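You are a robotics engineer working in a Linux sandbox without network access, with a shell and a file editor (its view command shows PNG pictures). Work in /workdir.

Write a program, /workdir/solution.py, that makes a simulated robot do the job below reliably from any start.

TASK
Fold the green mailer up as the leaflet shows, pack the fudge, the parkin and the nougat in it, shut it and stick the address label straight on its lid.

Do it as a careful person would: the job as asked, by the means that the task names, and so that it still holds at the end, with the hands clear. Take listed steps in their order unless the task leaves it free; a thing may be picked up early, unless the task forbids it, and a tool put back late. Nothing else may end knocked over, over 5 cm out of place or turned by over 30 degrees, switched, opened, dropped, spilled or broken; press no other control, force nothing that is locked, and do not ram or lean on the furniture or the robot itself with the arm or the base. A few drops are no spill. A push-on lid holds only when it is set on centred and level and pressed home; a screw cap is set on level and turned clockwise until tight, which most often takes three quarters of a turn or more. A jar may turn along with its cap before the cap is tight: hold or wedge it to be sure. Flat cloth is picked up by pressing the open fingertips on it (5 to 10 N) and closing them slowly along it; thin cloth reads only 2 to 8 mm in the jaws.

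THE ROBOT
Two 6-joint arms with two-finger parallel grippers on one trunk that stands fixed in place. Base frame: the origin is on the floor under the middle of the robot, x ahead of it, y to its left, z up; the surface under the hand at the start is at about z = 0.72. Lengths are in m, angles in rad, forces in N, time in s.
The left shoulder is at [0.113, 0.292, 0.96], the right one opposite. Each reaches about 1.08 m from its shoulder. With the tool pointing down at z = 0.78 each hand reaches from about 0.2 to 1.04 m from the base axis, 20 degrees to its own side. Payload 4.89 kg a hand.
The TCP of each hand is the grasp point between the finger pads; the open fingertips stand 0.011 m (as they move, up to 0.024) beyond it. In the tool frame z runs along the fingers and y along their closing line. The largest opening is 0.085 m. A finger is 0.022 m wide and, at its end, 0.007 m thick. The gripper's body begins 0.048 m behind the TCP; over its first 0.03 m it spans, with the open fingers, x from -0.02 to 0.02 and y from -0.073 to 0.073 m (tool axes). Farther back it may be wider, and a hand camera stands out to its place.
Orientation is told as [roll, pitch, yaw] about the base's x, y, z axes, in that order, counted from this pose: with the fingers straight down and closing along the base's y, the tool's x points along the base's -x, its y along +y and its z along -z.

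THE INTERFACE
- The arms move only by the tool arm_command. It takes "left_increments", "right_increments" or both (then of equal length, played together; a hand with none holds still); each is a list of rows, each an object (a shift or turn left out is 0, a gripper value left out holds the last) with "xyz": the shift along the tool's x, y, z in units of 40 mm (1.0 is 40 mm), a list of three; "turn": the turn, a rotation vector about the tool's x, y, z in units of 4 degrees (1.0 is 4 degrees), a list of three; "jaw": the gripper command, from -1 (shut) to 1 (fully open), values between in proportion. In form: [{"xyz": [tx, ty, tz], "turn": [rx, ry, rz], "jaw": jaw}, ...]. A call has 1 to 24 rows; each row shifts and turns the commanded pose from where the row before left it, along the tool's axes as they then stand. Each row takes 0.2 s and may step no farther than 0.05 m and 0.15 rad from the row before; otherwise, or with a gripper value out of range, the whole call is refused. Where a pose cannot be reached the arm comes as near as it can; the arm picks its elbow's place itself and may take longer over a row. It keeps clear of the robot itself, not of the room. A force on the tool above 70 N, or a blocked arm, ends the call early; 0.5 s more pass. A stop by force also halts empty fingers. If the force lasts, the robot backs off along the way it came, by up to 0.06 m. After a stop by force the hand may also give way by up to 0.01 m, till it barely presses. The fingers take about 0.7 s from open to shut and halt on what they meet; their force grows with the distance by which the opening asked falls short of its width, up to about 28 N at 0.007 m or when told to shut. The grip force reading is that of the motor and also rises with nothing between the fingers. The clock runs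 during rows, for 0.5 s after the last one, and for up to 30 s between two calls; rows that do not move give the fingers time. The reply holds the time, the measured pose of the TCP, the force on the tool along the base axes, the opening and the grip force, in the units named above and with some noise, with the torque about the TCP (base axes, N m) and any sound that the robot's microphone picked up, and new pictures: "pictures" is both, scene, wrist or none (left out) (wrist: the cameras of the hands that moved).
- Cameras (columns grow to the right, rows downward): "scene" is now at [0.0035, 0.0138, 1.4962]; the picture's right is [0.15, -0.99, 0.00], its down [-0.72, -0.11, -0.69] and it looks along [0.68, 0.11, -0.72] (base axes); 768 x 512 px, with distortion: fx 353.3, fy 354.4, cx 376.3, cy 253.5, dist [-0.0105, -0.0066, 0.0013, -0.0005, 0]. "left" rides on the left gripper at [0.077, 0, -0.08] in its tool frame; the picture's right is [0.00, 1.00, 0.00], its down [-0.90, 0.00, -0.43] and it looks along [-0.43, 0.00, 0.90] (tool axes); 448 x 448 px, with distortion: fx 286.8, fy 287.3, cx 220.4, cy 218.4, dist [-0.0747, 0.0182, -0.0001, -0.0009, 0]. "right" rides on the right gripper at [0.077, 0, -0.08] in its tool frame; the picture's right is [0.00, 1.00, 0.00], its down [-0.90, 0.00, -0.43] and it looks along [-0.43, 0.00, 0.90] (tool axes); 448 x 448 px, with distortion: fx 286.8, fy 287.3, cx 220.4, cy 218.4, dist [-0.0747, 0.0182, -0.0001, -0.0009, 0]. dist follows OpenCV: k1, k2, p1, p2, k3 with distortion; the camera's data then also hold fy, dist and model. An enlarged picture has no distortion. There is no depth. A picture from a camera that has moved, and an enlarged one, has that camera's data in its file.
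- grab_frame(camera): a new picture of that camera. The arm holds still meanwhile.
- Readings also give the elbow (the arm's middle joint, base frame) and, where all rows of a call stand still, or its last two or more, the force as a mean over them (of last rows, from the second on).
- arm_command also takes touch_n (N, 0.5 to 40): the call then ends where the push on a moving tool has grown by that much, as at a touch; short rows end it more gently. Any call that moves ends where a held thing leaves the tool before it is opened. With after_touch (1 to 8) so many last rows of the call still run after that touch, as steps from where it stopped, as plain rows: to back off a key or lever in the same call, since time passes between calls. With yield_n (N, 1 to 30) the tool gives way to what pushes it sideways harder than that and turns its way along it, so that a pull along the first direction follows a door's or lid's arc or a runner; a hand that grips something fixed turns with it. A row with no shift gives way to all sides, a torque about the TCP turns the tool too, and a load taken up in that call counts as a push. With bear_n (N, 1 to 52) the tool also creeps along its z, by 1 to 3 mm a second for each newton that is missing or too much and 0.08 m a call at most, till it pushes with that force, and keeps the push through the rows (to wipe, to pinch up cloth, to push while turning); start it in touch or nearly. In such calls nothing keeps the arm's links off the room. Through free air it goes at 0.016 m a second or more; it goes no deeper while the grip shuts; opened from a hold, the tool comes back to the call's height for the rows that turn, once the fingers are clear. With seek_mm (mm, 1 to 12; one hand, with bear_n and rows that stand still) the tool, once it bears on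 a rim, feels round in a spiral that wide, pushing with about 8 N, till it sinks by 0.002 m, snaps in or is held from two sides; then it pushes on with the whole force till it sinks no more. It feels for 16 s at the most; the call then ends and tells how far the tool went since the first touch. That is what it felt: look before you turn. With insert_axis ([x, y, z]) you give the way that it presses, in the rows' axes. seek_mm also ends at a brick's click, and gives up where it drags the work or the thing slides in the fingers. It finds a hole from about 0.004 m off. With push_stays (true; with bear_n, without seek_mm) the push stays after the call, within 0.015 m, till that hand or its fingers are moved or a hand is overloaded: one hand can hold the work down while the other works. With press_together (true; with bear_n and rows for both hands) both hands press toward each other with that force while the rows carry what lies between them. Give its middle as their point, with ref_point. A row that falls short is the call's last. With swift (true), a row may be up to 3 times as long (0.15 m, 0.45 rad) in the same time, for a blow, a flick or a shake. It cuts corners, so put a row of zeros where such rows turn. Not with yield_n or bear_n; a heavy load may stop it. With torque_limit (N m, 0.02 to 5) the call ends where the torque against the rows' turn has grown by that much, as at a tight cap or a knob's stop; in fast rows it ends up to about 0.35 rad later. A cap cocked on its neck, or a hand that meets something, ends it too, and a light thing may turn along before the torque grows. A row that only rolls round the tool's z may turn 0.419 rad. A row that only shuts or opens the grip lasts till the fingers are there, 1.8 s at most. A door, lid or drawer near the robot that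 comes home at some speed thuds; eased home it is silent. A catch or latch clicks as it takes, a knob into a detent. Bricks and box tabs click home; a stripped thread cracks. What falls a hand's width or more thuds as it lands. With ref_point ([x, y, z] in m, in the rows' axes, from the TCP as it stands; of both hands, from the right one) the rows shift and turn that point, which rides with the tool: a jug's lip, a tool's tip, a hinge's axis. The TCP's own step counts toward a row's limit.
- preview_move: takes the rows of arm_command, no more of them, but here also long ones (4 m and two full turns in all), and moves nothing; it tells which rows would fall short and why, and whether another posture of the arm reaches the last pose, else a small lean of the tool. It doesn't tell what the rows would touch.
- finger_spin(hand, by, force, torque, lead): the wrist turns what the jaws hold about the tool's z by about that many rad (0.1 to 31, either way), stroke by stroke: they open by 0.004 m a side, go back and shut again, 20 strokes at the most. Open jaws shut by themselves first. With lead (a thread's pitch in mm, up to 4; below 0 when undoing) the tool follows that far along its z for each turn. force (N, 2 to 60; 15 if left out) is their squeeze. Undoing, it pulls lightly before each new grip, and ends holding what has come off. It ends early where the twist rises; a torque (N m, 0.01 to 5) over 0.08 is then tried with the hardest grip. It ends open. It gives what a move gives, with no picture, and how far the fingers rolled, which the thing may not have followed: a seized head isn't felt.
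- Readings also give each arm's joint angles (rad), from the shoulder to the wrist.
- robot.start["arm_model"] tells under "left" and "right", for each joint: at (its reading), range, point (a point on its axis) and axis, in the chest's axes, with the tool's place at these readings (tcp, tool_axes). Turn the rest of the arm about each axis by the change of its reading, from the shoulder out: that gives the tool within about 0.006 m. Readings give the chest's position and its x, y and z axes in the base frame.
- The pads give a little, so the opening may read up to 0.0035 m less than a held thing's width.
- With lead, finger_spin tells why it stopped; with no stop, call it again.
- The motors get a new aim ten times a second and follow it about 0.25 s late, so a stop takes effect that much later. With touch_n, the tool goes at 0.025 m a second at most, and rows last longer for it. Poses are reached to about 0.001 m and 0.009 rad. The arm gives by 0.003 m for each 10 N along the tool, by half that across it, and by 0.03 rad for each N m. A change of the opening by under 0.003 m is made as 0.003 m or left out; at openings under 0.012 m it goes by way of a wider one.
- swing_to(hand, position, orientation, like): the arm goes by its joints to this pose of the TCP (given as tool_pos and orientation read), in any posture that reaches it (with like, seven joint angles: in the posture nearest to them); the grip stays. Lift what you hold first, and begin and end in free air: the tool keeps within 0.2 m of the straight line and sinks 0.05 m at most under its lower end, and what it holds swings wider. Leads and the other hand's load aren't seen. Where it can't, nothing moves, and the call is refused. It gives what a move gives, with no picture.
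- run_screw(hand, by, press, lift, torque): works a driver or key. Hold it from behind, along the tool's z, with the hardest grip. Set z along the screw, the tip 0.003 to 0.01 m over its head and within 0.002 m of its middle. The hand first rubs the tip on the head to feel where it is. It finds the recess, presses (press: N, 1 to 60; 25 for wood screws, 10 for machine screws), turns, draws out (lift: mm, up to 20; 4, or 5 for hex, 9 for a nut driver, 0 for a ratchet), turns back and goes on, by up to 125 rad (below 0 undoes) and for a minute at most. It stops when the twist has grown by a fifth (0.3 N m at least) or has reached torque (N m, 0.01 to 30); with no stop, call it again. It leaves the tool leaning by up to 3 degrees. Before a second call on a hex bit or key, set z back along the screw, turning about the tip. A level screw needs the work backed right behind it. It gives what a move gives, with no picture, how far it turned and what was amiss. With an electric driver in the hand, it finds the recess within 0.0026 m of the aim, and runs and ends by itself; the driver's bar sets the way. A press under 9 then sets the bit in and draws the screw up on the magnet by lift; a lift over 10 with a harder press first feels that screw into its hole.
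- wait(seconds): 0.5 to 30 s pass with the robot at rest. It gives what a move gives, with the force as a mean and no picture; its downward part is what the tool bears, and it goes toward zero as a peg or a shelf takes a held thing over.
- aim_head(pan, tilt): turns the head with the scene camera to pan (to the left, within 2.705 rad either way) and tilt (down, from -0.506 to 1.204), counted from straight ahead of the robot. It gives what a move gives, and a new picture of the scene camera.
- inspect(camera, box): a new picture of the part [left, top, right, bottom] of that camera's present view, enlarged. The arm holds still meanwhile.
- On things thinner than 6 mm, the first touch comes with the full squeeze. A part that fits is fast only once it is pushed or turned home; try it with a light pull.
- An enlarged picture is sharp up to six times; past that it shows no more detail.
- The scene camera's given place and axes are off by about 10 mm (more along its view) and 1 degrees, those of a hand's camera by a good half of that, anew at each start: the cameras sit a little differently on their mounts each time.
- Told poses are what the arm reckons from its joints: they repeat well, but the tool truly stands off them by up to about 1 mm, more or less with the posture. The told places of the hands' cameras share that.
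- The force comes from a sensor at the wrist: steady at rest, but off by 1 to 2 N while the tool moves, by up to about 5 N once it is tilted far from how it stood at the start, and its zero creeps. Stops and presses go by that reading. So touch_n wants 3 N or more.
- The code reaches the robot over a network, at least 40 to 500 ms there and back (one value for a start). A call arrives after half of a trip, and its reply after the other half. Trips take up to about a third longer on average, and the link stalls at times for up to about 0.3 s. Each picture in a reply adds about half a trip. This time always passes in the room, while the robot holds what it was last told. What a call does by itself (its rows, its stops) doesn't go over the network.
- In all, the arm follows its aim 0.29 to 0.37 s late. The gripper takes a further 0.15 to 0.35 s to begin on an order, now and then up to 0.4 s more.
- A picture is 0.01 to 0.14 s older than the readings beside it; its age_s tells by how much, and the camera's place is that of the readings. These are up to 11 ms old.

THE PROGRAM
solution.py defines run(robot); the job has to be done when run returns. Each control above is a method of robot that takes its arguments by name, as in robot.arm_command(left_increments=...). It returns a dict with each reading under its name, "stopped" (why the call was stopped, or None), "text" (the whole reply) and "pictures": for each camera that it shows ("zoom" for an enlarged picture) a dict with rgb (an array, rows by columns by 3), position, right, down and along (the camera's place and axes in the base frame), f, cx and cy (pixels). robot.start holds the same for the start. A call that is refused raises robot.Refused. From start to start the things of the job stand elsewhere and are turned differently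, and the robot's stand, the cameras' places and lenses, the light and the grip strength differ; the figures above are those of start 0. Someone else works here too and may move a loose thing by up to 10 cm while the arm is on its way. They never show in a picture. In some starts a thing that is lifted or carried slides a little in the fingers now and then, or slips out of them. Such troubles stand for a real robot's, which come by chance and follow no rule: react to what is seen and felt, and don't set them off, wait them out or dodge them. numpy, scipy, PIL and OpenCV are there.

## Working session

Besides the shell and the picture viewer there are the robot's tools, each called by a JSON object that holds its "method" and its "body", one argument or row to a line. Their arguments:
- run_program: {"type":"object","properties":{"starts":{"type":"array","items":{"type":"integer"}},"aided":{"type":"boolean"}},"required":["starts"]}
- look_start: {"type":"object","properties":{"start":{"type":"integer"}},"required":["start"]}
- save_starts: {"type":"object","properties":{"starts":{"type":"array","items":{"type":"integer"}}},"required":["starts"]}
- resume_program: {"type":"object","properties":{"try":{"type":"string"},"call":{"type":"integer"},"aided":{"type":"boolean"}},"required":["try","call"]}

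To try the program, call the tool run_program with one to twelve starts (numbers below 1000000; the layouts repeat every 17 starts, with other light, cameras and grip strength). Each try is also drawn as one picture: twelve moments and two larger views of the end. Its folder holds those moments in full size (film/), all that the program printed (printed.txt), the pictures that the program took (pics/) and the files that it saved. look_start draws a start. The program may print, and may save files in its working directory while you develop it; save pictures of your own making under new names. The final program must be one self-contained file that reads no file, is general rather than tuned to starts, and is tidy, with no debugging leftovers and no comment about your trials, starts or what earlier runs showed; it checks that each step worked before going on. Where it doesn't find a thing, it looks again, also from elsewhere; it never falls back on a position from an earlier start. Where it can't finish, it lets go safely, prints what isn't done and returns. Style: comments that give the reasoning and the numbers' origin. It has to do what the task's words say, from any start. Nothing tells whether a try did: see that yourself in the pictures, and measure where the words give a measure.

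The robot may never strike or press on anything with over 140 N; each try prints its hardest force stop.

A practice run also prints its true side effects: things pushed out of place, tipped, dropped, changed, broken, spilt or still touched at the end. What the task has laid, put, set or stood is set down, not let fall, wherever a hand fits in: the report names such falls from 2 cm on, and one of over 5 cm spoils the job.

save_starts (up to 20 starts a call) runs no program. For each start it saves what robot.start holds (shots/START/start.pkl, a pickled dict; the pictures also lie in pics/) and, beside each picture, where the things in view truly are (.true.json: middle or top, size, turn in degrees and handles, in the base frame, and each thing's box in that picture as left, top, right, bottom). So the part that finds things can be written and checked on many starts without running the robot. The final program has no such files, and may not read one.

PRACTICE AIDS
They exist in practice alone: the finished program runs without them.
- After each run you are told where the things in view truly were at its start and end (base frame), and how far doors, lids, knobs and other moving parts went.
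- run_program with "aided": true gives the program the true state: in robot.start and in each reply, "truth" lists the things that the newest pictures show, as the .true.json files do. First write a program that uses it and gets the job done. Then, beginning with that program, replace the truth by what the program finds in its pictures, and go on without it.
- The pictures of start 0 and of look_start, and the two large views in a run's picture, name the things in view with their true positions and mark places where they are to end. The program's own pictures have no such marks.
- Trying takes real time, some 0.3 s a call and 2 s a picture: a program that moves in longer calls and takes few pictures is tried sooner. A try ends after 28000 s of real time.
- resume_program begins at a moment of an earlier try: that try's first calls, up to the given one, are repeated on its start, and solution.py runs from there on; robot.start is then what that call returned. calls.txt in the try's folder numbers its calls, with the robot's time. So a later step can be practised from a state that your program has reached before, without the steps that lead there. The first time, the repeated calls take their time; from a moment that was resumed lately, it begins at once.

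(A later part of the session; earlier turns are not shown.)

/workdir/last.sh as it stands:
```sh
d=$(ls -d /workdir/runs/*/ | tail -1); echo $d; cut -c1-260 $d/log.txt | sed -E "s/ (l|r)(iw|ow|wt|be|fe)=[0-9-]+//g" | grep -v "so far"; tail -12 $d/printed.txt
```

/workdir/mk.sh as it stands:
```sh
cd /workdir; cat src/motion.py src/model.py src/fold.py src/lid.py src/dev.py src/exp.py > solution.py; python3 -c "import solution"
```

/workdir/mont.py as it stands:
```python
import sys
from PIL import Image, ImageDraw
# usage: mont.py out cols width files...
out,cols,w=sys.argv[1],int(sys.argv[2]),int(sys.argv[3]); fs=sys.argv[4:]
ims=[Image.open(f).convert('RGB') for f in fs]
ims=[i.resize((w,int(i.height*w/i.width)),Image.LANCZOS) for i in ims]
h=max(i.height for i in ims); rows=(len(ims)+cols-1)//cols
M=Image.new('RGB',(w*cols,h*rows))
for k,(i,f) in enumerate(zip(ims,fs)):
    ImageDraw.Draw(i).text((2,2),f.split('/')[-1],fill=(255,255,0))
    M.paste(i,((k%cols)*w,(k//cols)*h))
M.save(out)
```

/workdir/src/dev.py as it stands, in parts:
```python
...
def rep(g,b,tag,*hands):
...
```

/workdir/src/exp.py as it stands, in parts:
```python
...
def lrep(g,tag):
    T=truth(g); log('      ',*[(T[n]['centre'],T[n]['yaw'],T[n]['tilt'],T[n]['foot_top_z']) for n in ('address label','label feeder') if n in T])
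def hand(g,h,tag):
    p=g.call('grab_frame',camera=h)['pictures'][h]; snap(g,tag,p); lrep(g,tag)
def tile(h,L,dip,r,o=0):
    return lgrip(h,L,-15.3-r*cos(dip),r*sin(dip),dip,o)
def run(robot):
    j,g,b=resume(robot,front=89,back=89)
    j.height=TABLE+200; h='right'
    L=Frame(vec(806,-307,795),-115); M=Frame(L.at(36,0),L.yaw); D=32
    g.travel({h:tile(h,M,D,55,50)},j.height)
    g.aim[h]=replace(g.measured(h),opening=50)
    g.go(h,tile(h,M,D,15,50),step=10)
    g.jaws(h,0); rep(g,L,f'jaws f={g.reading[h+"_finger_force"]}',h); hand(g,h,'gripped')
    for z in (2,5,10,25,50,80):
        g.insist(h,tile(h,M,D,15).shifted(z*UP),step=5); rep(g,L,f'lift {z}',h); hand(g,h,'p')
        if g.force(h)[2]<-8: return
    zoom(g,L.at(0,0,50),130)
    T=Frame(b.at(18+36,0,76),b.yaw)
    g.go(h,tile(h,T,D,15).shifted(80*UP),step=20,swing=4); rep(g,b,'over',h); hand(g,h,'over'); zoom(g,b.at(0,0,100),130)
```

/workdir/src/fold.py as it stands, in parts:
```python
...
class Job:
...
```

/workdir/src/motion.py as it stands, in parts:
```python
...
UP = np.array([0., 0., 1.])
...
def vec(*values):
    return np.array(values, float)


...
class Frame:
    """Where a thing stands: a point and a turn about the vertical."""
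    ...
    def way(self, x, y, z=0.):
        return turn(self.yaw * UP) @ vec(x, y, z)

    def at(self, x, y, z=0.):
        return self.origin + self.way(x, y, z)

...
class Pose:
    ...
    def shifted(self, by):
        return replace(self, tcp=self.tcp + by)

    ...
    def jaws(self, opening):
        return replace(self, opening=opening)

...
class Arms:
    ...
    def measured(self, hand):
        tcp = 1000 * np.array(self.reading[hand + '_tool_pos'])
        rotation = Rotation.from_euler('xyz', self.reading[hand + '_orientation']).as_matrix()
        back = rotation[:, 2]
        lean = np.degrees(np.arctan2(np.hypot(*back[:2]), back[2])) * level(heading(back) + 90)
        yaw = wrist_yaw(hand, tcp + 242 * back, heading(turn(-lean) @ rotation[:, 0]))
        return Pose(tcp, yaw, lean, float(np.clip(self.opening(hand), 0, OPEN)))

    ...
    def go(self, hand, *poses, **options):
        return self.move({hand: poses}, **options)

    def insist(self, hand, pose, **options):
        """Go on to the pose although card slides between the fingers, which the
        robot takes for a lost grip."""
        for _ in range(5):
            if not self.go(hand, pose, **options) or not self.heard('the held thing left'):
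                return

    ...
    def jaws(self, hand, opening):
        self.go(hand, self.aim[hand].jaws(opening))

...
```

View /workdir/runs/041_start16/film.png

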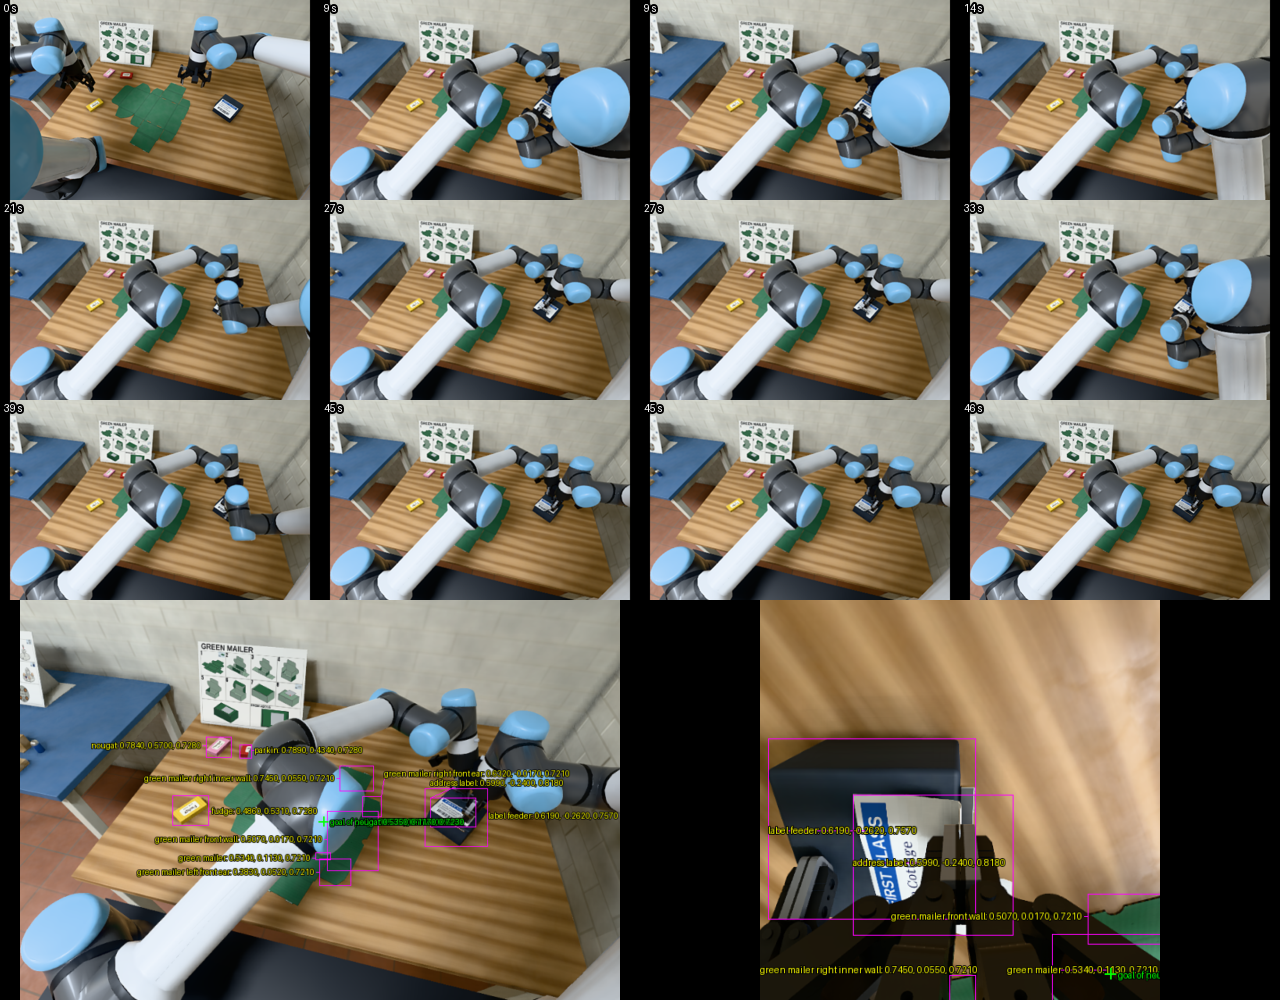

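```bash
cd /workdir; python3 - <<'EOF'
s=open('src/exp.py').read()
a=s.index('def run(')
s=s[:a]+'''def run(robot):
    j=Job(robot); g=j.arms; h='right'; L=Frame(vec(589,-242,795),-123); b=L
    g.pressing.add('left'); g.aim[h]=tile(h,L,90,27)
    g.go(h,g.aim[h].jaws(30)); rep(g,b,'open',h); hand(g,h,'o')
    g.aim[h]=replace(g.measured(h),opening=30); g.go(h,g.aim[h].shifted(L.way(0,-25,20))); rep(g,b,'away',h); hand(g,h,'o')
    M=Frame(L.at(36,0),L.yaw)
    g.go(h,tile(h,M,30,55,50),step=15); rep(g,b,'pre',h); hand(g,h,'o')
    g.go(h,tile(h,M,30,15,50),step=15); rep(g,b,'in',h); hand(g,h,'o')
    g.jaws(h,0); rep(g,b,'shut',h); hand(g,h,'o')
    for d in (33,37,41,45):
        g.insist(h,tile(h,M,d,15),step=2,swing=4); rep(g,b,f'{d}',h); hand(g,h,'o')
'''
open('src/exp.py','w').write(s)
EOF
sh mk.sh
```

```text
(no output)
```

{"method": "resume_program", "body": {
  "try": "041_start16",
  "call": 15,
  "aided": true
}}

```text
start 16: the program ran to its end; ended at 41 s after 18 calls; force stops 0; side effects: tuck label feed is still touched; tuck label is still touched; picture: runs/043_start16/film.png
truly, at the start (base frame, m): green mailer middle [0.534, 0.113, 0.721], turned -15.0 degrees; fudge middle [0.486, 0.531, 0.728], turned 149.0 degrees; green mailer inside top [0.535, 0.117, 0.723], turned -15.0 degrees; parkin middle [0.789, 0.434, 0.728], turned -81.0 degrees; nougat middle [0.784, 0.57, 0.728], turned -13.0 degrees; address label middle [0.589, -0.242, 0.795], turned -123.0 degrees; green mailer front wall middle [0.507, 0.017, 0.721], turned to 0.0 degrees (shut 90.0, open 0.0); green mailer right front ear middle [0.632, -0.017, 0.721], turned to -0.0 degrees (shut 90.0, open 0.0); green mailer right outer wall middle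 [0.669, 0.076, 0.721], turned to 0.0 degrees (shut 90.0, open 0.0); green mailer left lid wing middle [0.472, 0.338, 0.721], turned to 0.0 degrees (shut 90.0, open 0.0); green mailer right wall top middle [0.707, 0.065, 0.721], turned to 0.0 degrees (shut 90.0, open 0.0); green mailer left front ear middle [0.383, 0.052, 0.721], turned to -0.0 degrees (shut 90.0, open 0.0); green mailer right inner wall middle [0.745, 0.055, 0.721], turned to 0.0 degrees (shut 90.0, open 0.0); label feeder middle [0.619, -0.262, 0.757], turned -123.0 degrees; green mailer right back ear middle [0.685, 0.175, 0.721], turned to 0.0 degrees (shut 90.0, open 0.0); green mailer back wall middle [0.561, 0.21, 0.721], turned to -0.0 degrees (shut 90.0, open 0.0)
truly, at the end (base frame, m): green mailer middle [0.534, 0.113, 0.721], turned -15.0 degrees; fudge middle [0.486, 0.531, 0.728], turned 149.0 degrees; green mailer inside top [0.535, 0.117, 0.723], turned -15.0 degrees; parkin middle [0.789, 0.434, 0.728], turned -81.0 degrees; nougat middle [0.784, 0.57, 0.728], turned -13.0 degrees; address label middle [0.592, -0.242, 0.807], turned -123.0 degrees; label feeder middle [0.619, -0.262, 0.757], turned -123.0 degrees; green mailer right front ear middle [0.632, -0.017, 0.721], turned to -0.0 degrees (shut 90.0, open 0.0); green mailer front wall middle [0.507, 0.017, 0.721], turned to 0.0 degrees (shut 90.0, open 0.0); green mailer left front ear middle [0.383, 0.052, 0.721], turned to -0.0 degrees (shut 90.0, open 0.0); green mailer right inner wall middle [0.745, 0.055, 0.721], turned to 0.0 degrees (shut 90.0, open 0.0); green mailer right wall top middle [0.707, 0.065, 0.721], turned to 0.0 degrees (shut 90.0, open 0.0); green mailer right outer wall middle [0.669, 0.076, 0.721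], turned to 0.0 degrees (shut 90.0, open 0.0); green mailer left outer wall middle [0.399, 0.151, 0.721], turned to 0.0 degrees (shut 90.0, open 0.0)
truly, parts that move: green mailer front wall turns from 90 (shut) to 0 (open) degrees: 0 at the start, 0 to 0 on the way, 0 at the end; green mailer right front ear turns from 90 (shut) to 0 (open) degrees: -0 at the start, -0 to -0 on the way, -0 at the end; green mailer right outer wall turns from 90 (shut) to 0 (open) degrees: 0 at the start, 0 to 0 on the way, 0 at the end; green mailer left lid wing turns from 90 (shut) to 0 (open) degrees: 0 at the start, 0 to 0 on the way, 0 at the end; green mailer right wall top turns from 90 (shut) to 0 (open) degrees: 0 at the start, 0 to 0 on the way, 0 at the end; green mailer left front ear turns from 90 (shut) to 0 (open) degrees: -0 at the start, -0 to -0 on the way, -0 at the end; green mailer right inner wall turns from 90 (shut) to 0 (open) degrees: 0 at the start, 0 to 0 on the way, 0 at the end; green mailer right back ear turns from 90 (shut) to 0 (open) degrees: 0 at the start, 0 to 0 on the way, 0 at the end
```

```bash
cd /workdir; sh last.sh | sed -E 's/ (bw|fw|llw|rlw|l|tf)=[0-9-]+//g; s/ box=.*//' | head -50; d=$(ls -d runs/*/ | tail -1); python3 mont.py tmp/m.png 5 340 $(ls $d/pics/*right.png| sort -t/ -k5 | tail -10)
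```

```text
/workdir/runs/043_start16/
[1 30s] open |r tip=[ -0.3 -15.1 25.6] e=[-0.3 0.1 -2.1] F=[ 0.5 -0.4 0.7] o=30.0
       ([0.589, -0.242, 0.809], -123.0, 0, [0.794, 0.823]) ([0.619, -0.262, 0.757], -123.0, 0, [0.72, 0.795])
[3 31s] away |r tip=[ 0.2 -40. 47.4] e=[0.6 0.1 1.8] F=[ 0.3 0.2 -0.2] o=30.0
       ([0.589, -0.242, 0.795], -123.0, 0, [0.794, 0.796]) ([0.619, -0.262, 0.757], -123.0, 0, [0.72, 0.795])
[5 33s] pre |r tip=[ 36.5 -65.2 31.7] e=[0.6 0.7 2.6] F=[ 0.4 -1.5 1.6] o=50.0
       ([0.589, -0.242, 0.795], -123.0, 0, [0.794, 0.796]) ([0.619, -0.262, 0.757], -123.0, 0, [0.72, 0.795])
[7 34s] in |r tip=[ 36.2 -30.5 11.8] e=[0.3 0.8 2.7] F=[ 0.9 -1.9 1.5] o=50.0
       ([0.589, -0.242, 0.795], -123.0, 0, [0.794, 0.796]) ([0.619, -0.262, 0.757], -123.0, 0, [0.72, 0.795])
[9 36s] shut |r tip=[ 36.1 -28.7 10.1] e=[ 0.3 -0.4 2.6] F=[ 1.1 -3.8 1.1] o=0.4
       ([0.59, -0.242, 0.804], -123.0, 3, [0.794, 0.814]) ([0.619, -0.262, 0.757], -123.0, 0, [0.72, 0.795])
[11 37s] 33 |r tip=[ 36.4 -28.3 10.4] e=[ 0.6 -0.4 2.3] F=[-0.1 -2.8 1.1] o=0.4
       ([0.591, -0.242, 0.805], -123.0, 3, [0.794, 0.815]) ([0.619, -0.262, 0.757], -123.0, 0, [0.72, 0.795])
[13 39s] 37 |r tip=[ 36.3 -27.9 11.5] e=[ 0.5 -0.6 2.5] F=[-0.3 -3.8 0.9] o=0.4
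       ([0.591, -0.242, 0.806], -123.0, 3, [0.794, 0.817]) ([0.619, -0.262, 0.757], -123.0, 0, [0.72, 0.795])
[15 40s] 41 |r tip=[ 36.4 -27. 12. ] e=[ 0.5 -0.4 2.2] F=[ 1.2 -5.2 1.1] o=0.4
       ([0.592, -0.242, 0.806], -123.0, 3, [0.794, 0.818]) ([0.619, -0.262, 0.757], -123.0, 0, [0.72, 0.795])
[17 41s] 45 |r tip=[ 36.1 -26.5 13. ] e=[ 0.2 -0.6 2.4] F=[ 2.7 -3.6 1.1] o=0.4
       ([0.592, -0.242, 0.807], -123.0, 3, [0.794, 0.82]) ([0.619, -0.262, 0.757], -123.0, 0, [0.72, 0.795])
```

View /workdir/tmp/m.png

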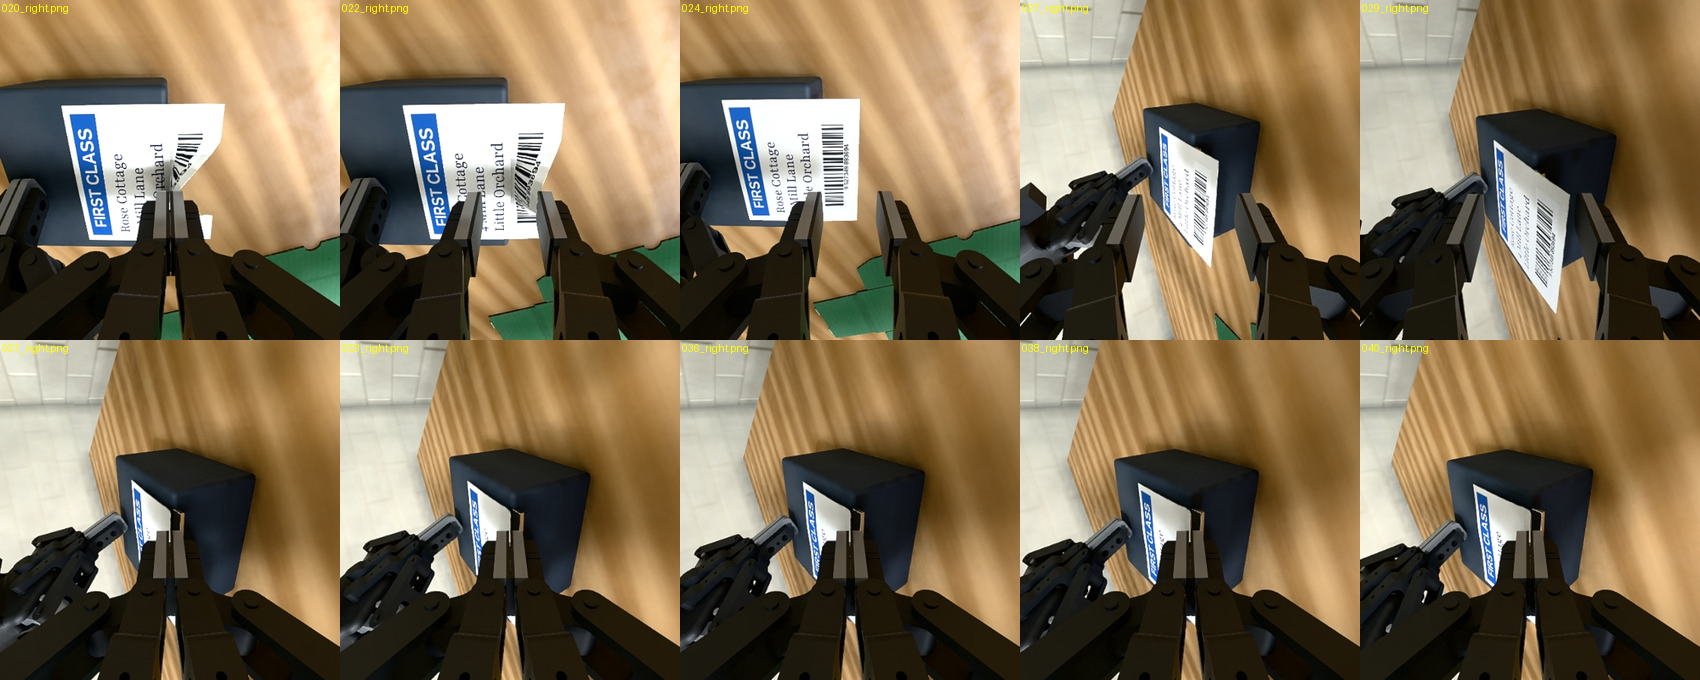

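```bash
cd /workdir; python3 - <<'EOF'
s=open('src/exp.py').read()
a=s.index('def run(')
s=s[:a]+'''def run(robot):
    j=Job(robot); g=j.arms; h='right'; L=Frame(vec(589,-242,795),-123); b=L
    g.pressing.add('left'); g.aim[h]=replace(g.aim[h],opening=50)
    M=Frame(L.at(36,0),L.yaw)
    g.go(h,tile(h,M,30,15,50)); rep(g,b,'in',h)
    g.jaws(h,12); rep(g,b,'12',h)
    g.jaws(h,0); rep(g,b,'shut',h); hand(g,h,'o')
    for z in (1,2,3,4,5,6,7,8,10,12):
        g.insist(h,tile(h,M,30,15).shifted(z*UP),step=1); rep(g,b,f'{z}',h); lrep(g,'')
'''
open('src/exp.py','w').write(s)
EOF
sh mk.sh; sed -n 20,25p runs/043_start16/calls.txt
```

```text
20 33.1 s arm_command
21 33.2 s grab_frame
22 34.5 s arm_command
23 34.6 s grab_frame
24 36.2 s arm_command
25 36.3 s grab_frame
```

{"method": "resume_program", "body": {
  "try": "043_start16",
  "call": 23,
  "aided": true
}}

```text
start 16: the program ran to its end; ended at 48 s after 14 calls; force stops 0; side effects: tuck label feed is still touched; tuck label is still touched; picture: runs/044_start16/film.png
truly, at the start (base frame, m): green mailer middle [0.534, 0.113, 0.721], turned -15.0 degrees; fudge middle [0.486, 0.531, 0.728], turned 149.0 degrees; green mailer inside top [0.535, 0.117, 0.723], turned -15.0 degrees; parkin middle [0.789, 0.434, 0.728], turned -81.0 degrees; nougat middle [0.784, 0.57, 0.728], turned -13.0 degrees; address label middle [0.589, -0.242, 0.795], turned -123.0 degrees; green mailer front wall middle [0.507, 0.017, 0.721], turned to 0.0 degrees (shut 90.0, open 0.0); green mailer right front ear middle [0.632, -0.017, 0.721], turned to -0.0 degrees (shut 90.0, open 0.0); green mailer right outer wall middle [0.669, 0.076, 0.721], turned to 0.0 degrees (shut 90.0, open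 0.0); green mailer left lid wing middle [0.472, 0.338, 0.721], turned to 0.0 degrees (shut 90.0, open 0.0); green mailer right wall top middle [0.707, 0.065, 0.721], turned to 0.0 degrees (shut 90.0, open 0.0); green mailer left front ear middle [0.383, 0.052, 0.721], turned to -0.0 degrees (shut 90.0, open 0.0); green mailer right inner wall middle [0.745, 0.055, 0.721], turned to 0.0 degrees (shut 90.0, open 0.0); label feeder middle [0.619, -0.262, 0.757], turned -123.0 degrees; green mailer right back ear middle [0.685, 0.175, 0.721], turned to 0.0 degrees (shut 90.0, open 0.0); green mailer back wall middle [0.561, 0.21, 0.721], turned to -0.0 degrees (shut 90.0, open 0.0)
truly, at the end (base frame, m): green mailer middle [0.534, 0.113, 0.721], turned -15.0 degrees; fudge middle [0.486, 0.531, 0.728], turned 149.0 degrees; parkin middle [0.789, 0.434, 0.728], turned -81.0 degrees; nougat middle [0.784, 0.57, 0.728], turned -13.0 degrees; address label middle [0.59, -0.242, 0.809], turned -123.0 degrees; label feeder middle [0.619, -0.262, 0.757], turned -123.0 degrees; green mailer right front ear middle [0.632, -0.017, 0.721], turned to -0.0 degrees (shut 90.0, open 0.0); green mailer front wall middle [0.507, 0.017, 0.721], turned to 0.0 degrees (shut 90.0, open 0.0); green mailer left front ear middle [0.383, 0.052, 0.721], turned to -0.0 degrees (shut 90.0, open 0.0); green mailer right inner wall middle [0.745, 0.055, 0.721], turned to 0.0 degrees (shut 90.0, open 0.0); green mailer left outer wall middle [0.399, 0.151, 0.721], turned to 0.0 degrees (shut 90.0, open 0.0)
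truly, parts that move: green mailer front wall turns from 90 (shut) to 0 (open) degrees: 0 at the start, 0 to 0 on the way, 0 at the end; green mailer right front ear turns from 90 (shut) to 0 (open) degrees: -0 at the start, -0 to -0 on the way, -0 at the end; green mailer right outer wall turns from 90 (shut) to 0 (open) degrees: 0 at the start, 0 to 0 on the way, 0 at the end; green mailer left lid wing turns from 90 (shut) to 0 (open) degrees: 0 at the start, 0 to 0 on the way, 0 at the end; green mailer right wall top turns from 90 (shut) to 0 (open) degrees: 0 at the start, 0 to 0 on the way, 0 at the end; green mailer left front ear turns from 90 (shut) to 0 (open) degrees: -0 at the start, -0 to -0 on the way, -0 at the end; green mailer right inner wall turns from 90 (shut) to 0 (open) degrees: 0 at the start, 0 to 0 on the way, 0 at the end; green mailer right back ear turns from 90 (shut) to 0 (open) degrees: 0 at the start, 0 to 0 on the way, 0 at the end
```

```bash
cd /workdir; sh last.sh | sed -E 's/ (bw|fw|llw|rlw|l|tf)=[0-9-]+//g; s/ box=.*//; s/\) \(.*//' | head -50
```

```text
/workdir/runs/044_start16/
[1 36s] in |r tip=[ 35.8 -30.9 8.8] e=[-0.3 0.3 -0.3] F=[ 0.8 -1. 1.6] o=50.0
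[2 37s] 12 |r tip=[ 35.9 -28.8 7.4] e=[-0.2 -0.6 -0. ] F=[ 0.5 -1. 1.3] o=12.0
[3 39s] shut |r tip=[ 35.9 -27.9 7. ] e=[-0.2 0.4 -0.5] F=[ 0.2 -1.2 1.9] o=0.4
       ([0.59, -0.242, 0.803], -123.0, 0, [0.794, 0.811]
[5 40s] 1 |r tip=[ 35.9 -27.9 7. ] e=[-0.2 0.4 -1.5] F=[0.1 0.8 1.3] o=0.4
       ([0.59, -0.242, 0.803], -123.0, 0, [0.794, 0.811]
[6 40s] 2 |r tip=[ 35.8 -27.9 7.3] e=[-0.4 0.5 -2.1] F=[-1. 0.5 -2.2] o=0.4
       ([0.59, -0.242, 0.803], -123.0, 0, [0.794, 0.812]
[7 42s] 3 |r tip=[ 35.6 -27.9 7.6] e=[-0.5 0.5 -2.7] F=[-1.2 -0.3 -6.2] o=0.4
       ([0.59, -0.242, 0.803], -123.0, 0, [0.794, 0.812]
[8 42s] 4 |r tip=[ 35.9 -27.8 8.3] e=[-0.2 0.7 -2.9] F=[-0.8 -1.8 -9.2] o=0.8
       ([0.591, -0.242, 0.804], -123.0, 0, [0.794, 0.813]
[9 43s] 5 |r tip=[ 35.9 -27.5 8.8] e=[-0.2 0.9 -3.4] F=[ -1.6 -1. -10. ] o=1.1
       ([0.591, -0.242, 0.804], -123.0, 0, [0.794, 0.813]
[10 44s] 6 |r tip=[ 35.7 -26.8 9.6] e=[-0.4 1.6 -3.6] F=[ -3.3 1.1 -13. ] o=1.5
       ([0.591, -0.242, 0.805], -123.0, 0, [0.795, 0.815]
[11 45s] 7 |r tip=[ 35.7 -26.4 10.3] e=[-0.4 2. -3.9] F=[ -3.4 1.5 -13.5] o=1.5
       ([0.591, -0.242, 0.805], -123.0, 0, [0.795, 0.815]
[12 46s] 8 |r tip=[ 35.5 -26.3 10.6] e=[-0.6 2.1 -4.6] F=[ -2.3 2.2 -13.9] o=2.1
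       ([0.592, -0.242, 0.805], -123.0, 0, [0.795, 0.816]
[13 47s] 10 |r tip=[ 35.3 -26.9 16.8] e=[-0.7 1.4 -0.6] F=[ 1. -1.6 3.8] o=0.4
       ([0.591, -0.242, 0.808], -123.0, 10, [0.795, 0.821]
[14 48s] 12 |r tip=[ 36.3 -28. 19.5] e=[ 0.2 0.3 -0. ] F=[ 0.8 -1.5 1.1] o=0.4
       ([0.59, -0.242, 0.809], -123.0, 13, [0.795, 0.823]
```

```bash
cd /workdir; ls; cat mk.sh last.sh; wc -l src/*.py
```

```text
last.sh
mk.sh
mont.py
pics
runs
shots
solution.py
src
start0
tmp
cd /workdir; cat src/motion.py src/model.py src/fold.py src/lid.py src/dev.py src/exp.py > solution.py; python3 -c "import solution"
d=$(ls -d /workdir/runs/*/ | tail -1); echo $d; cut -c1-260 $d/log.txt | sed -E "s/ (l|r)(iw|ow|wt|be|fe)=[0-9-]+//g" | grep -v "so far"; tail -12 $d/printed.txt
   85 src/base.py
   46 src/dev.py
   18 src/exp.py
  274 src/fold.py
   80 src/lid.py
   52 src/model.py
  316 src/motion.py
  871 total
```

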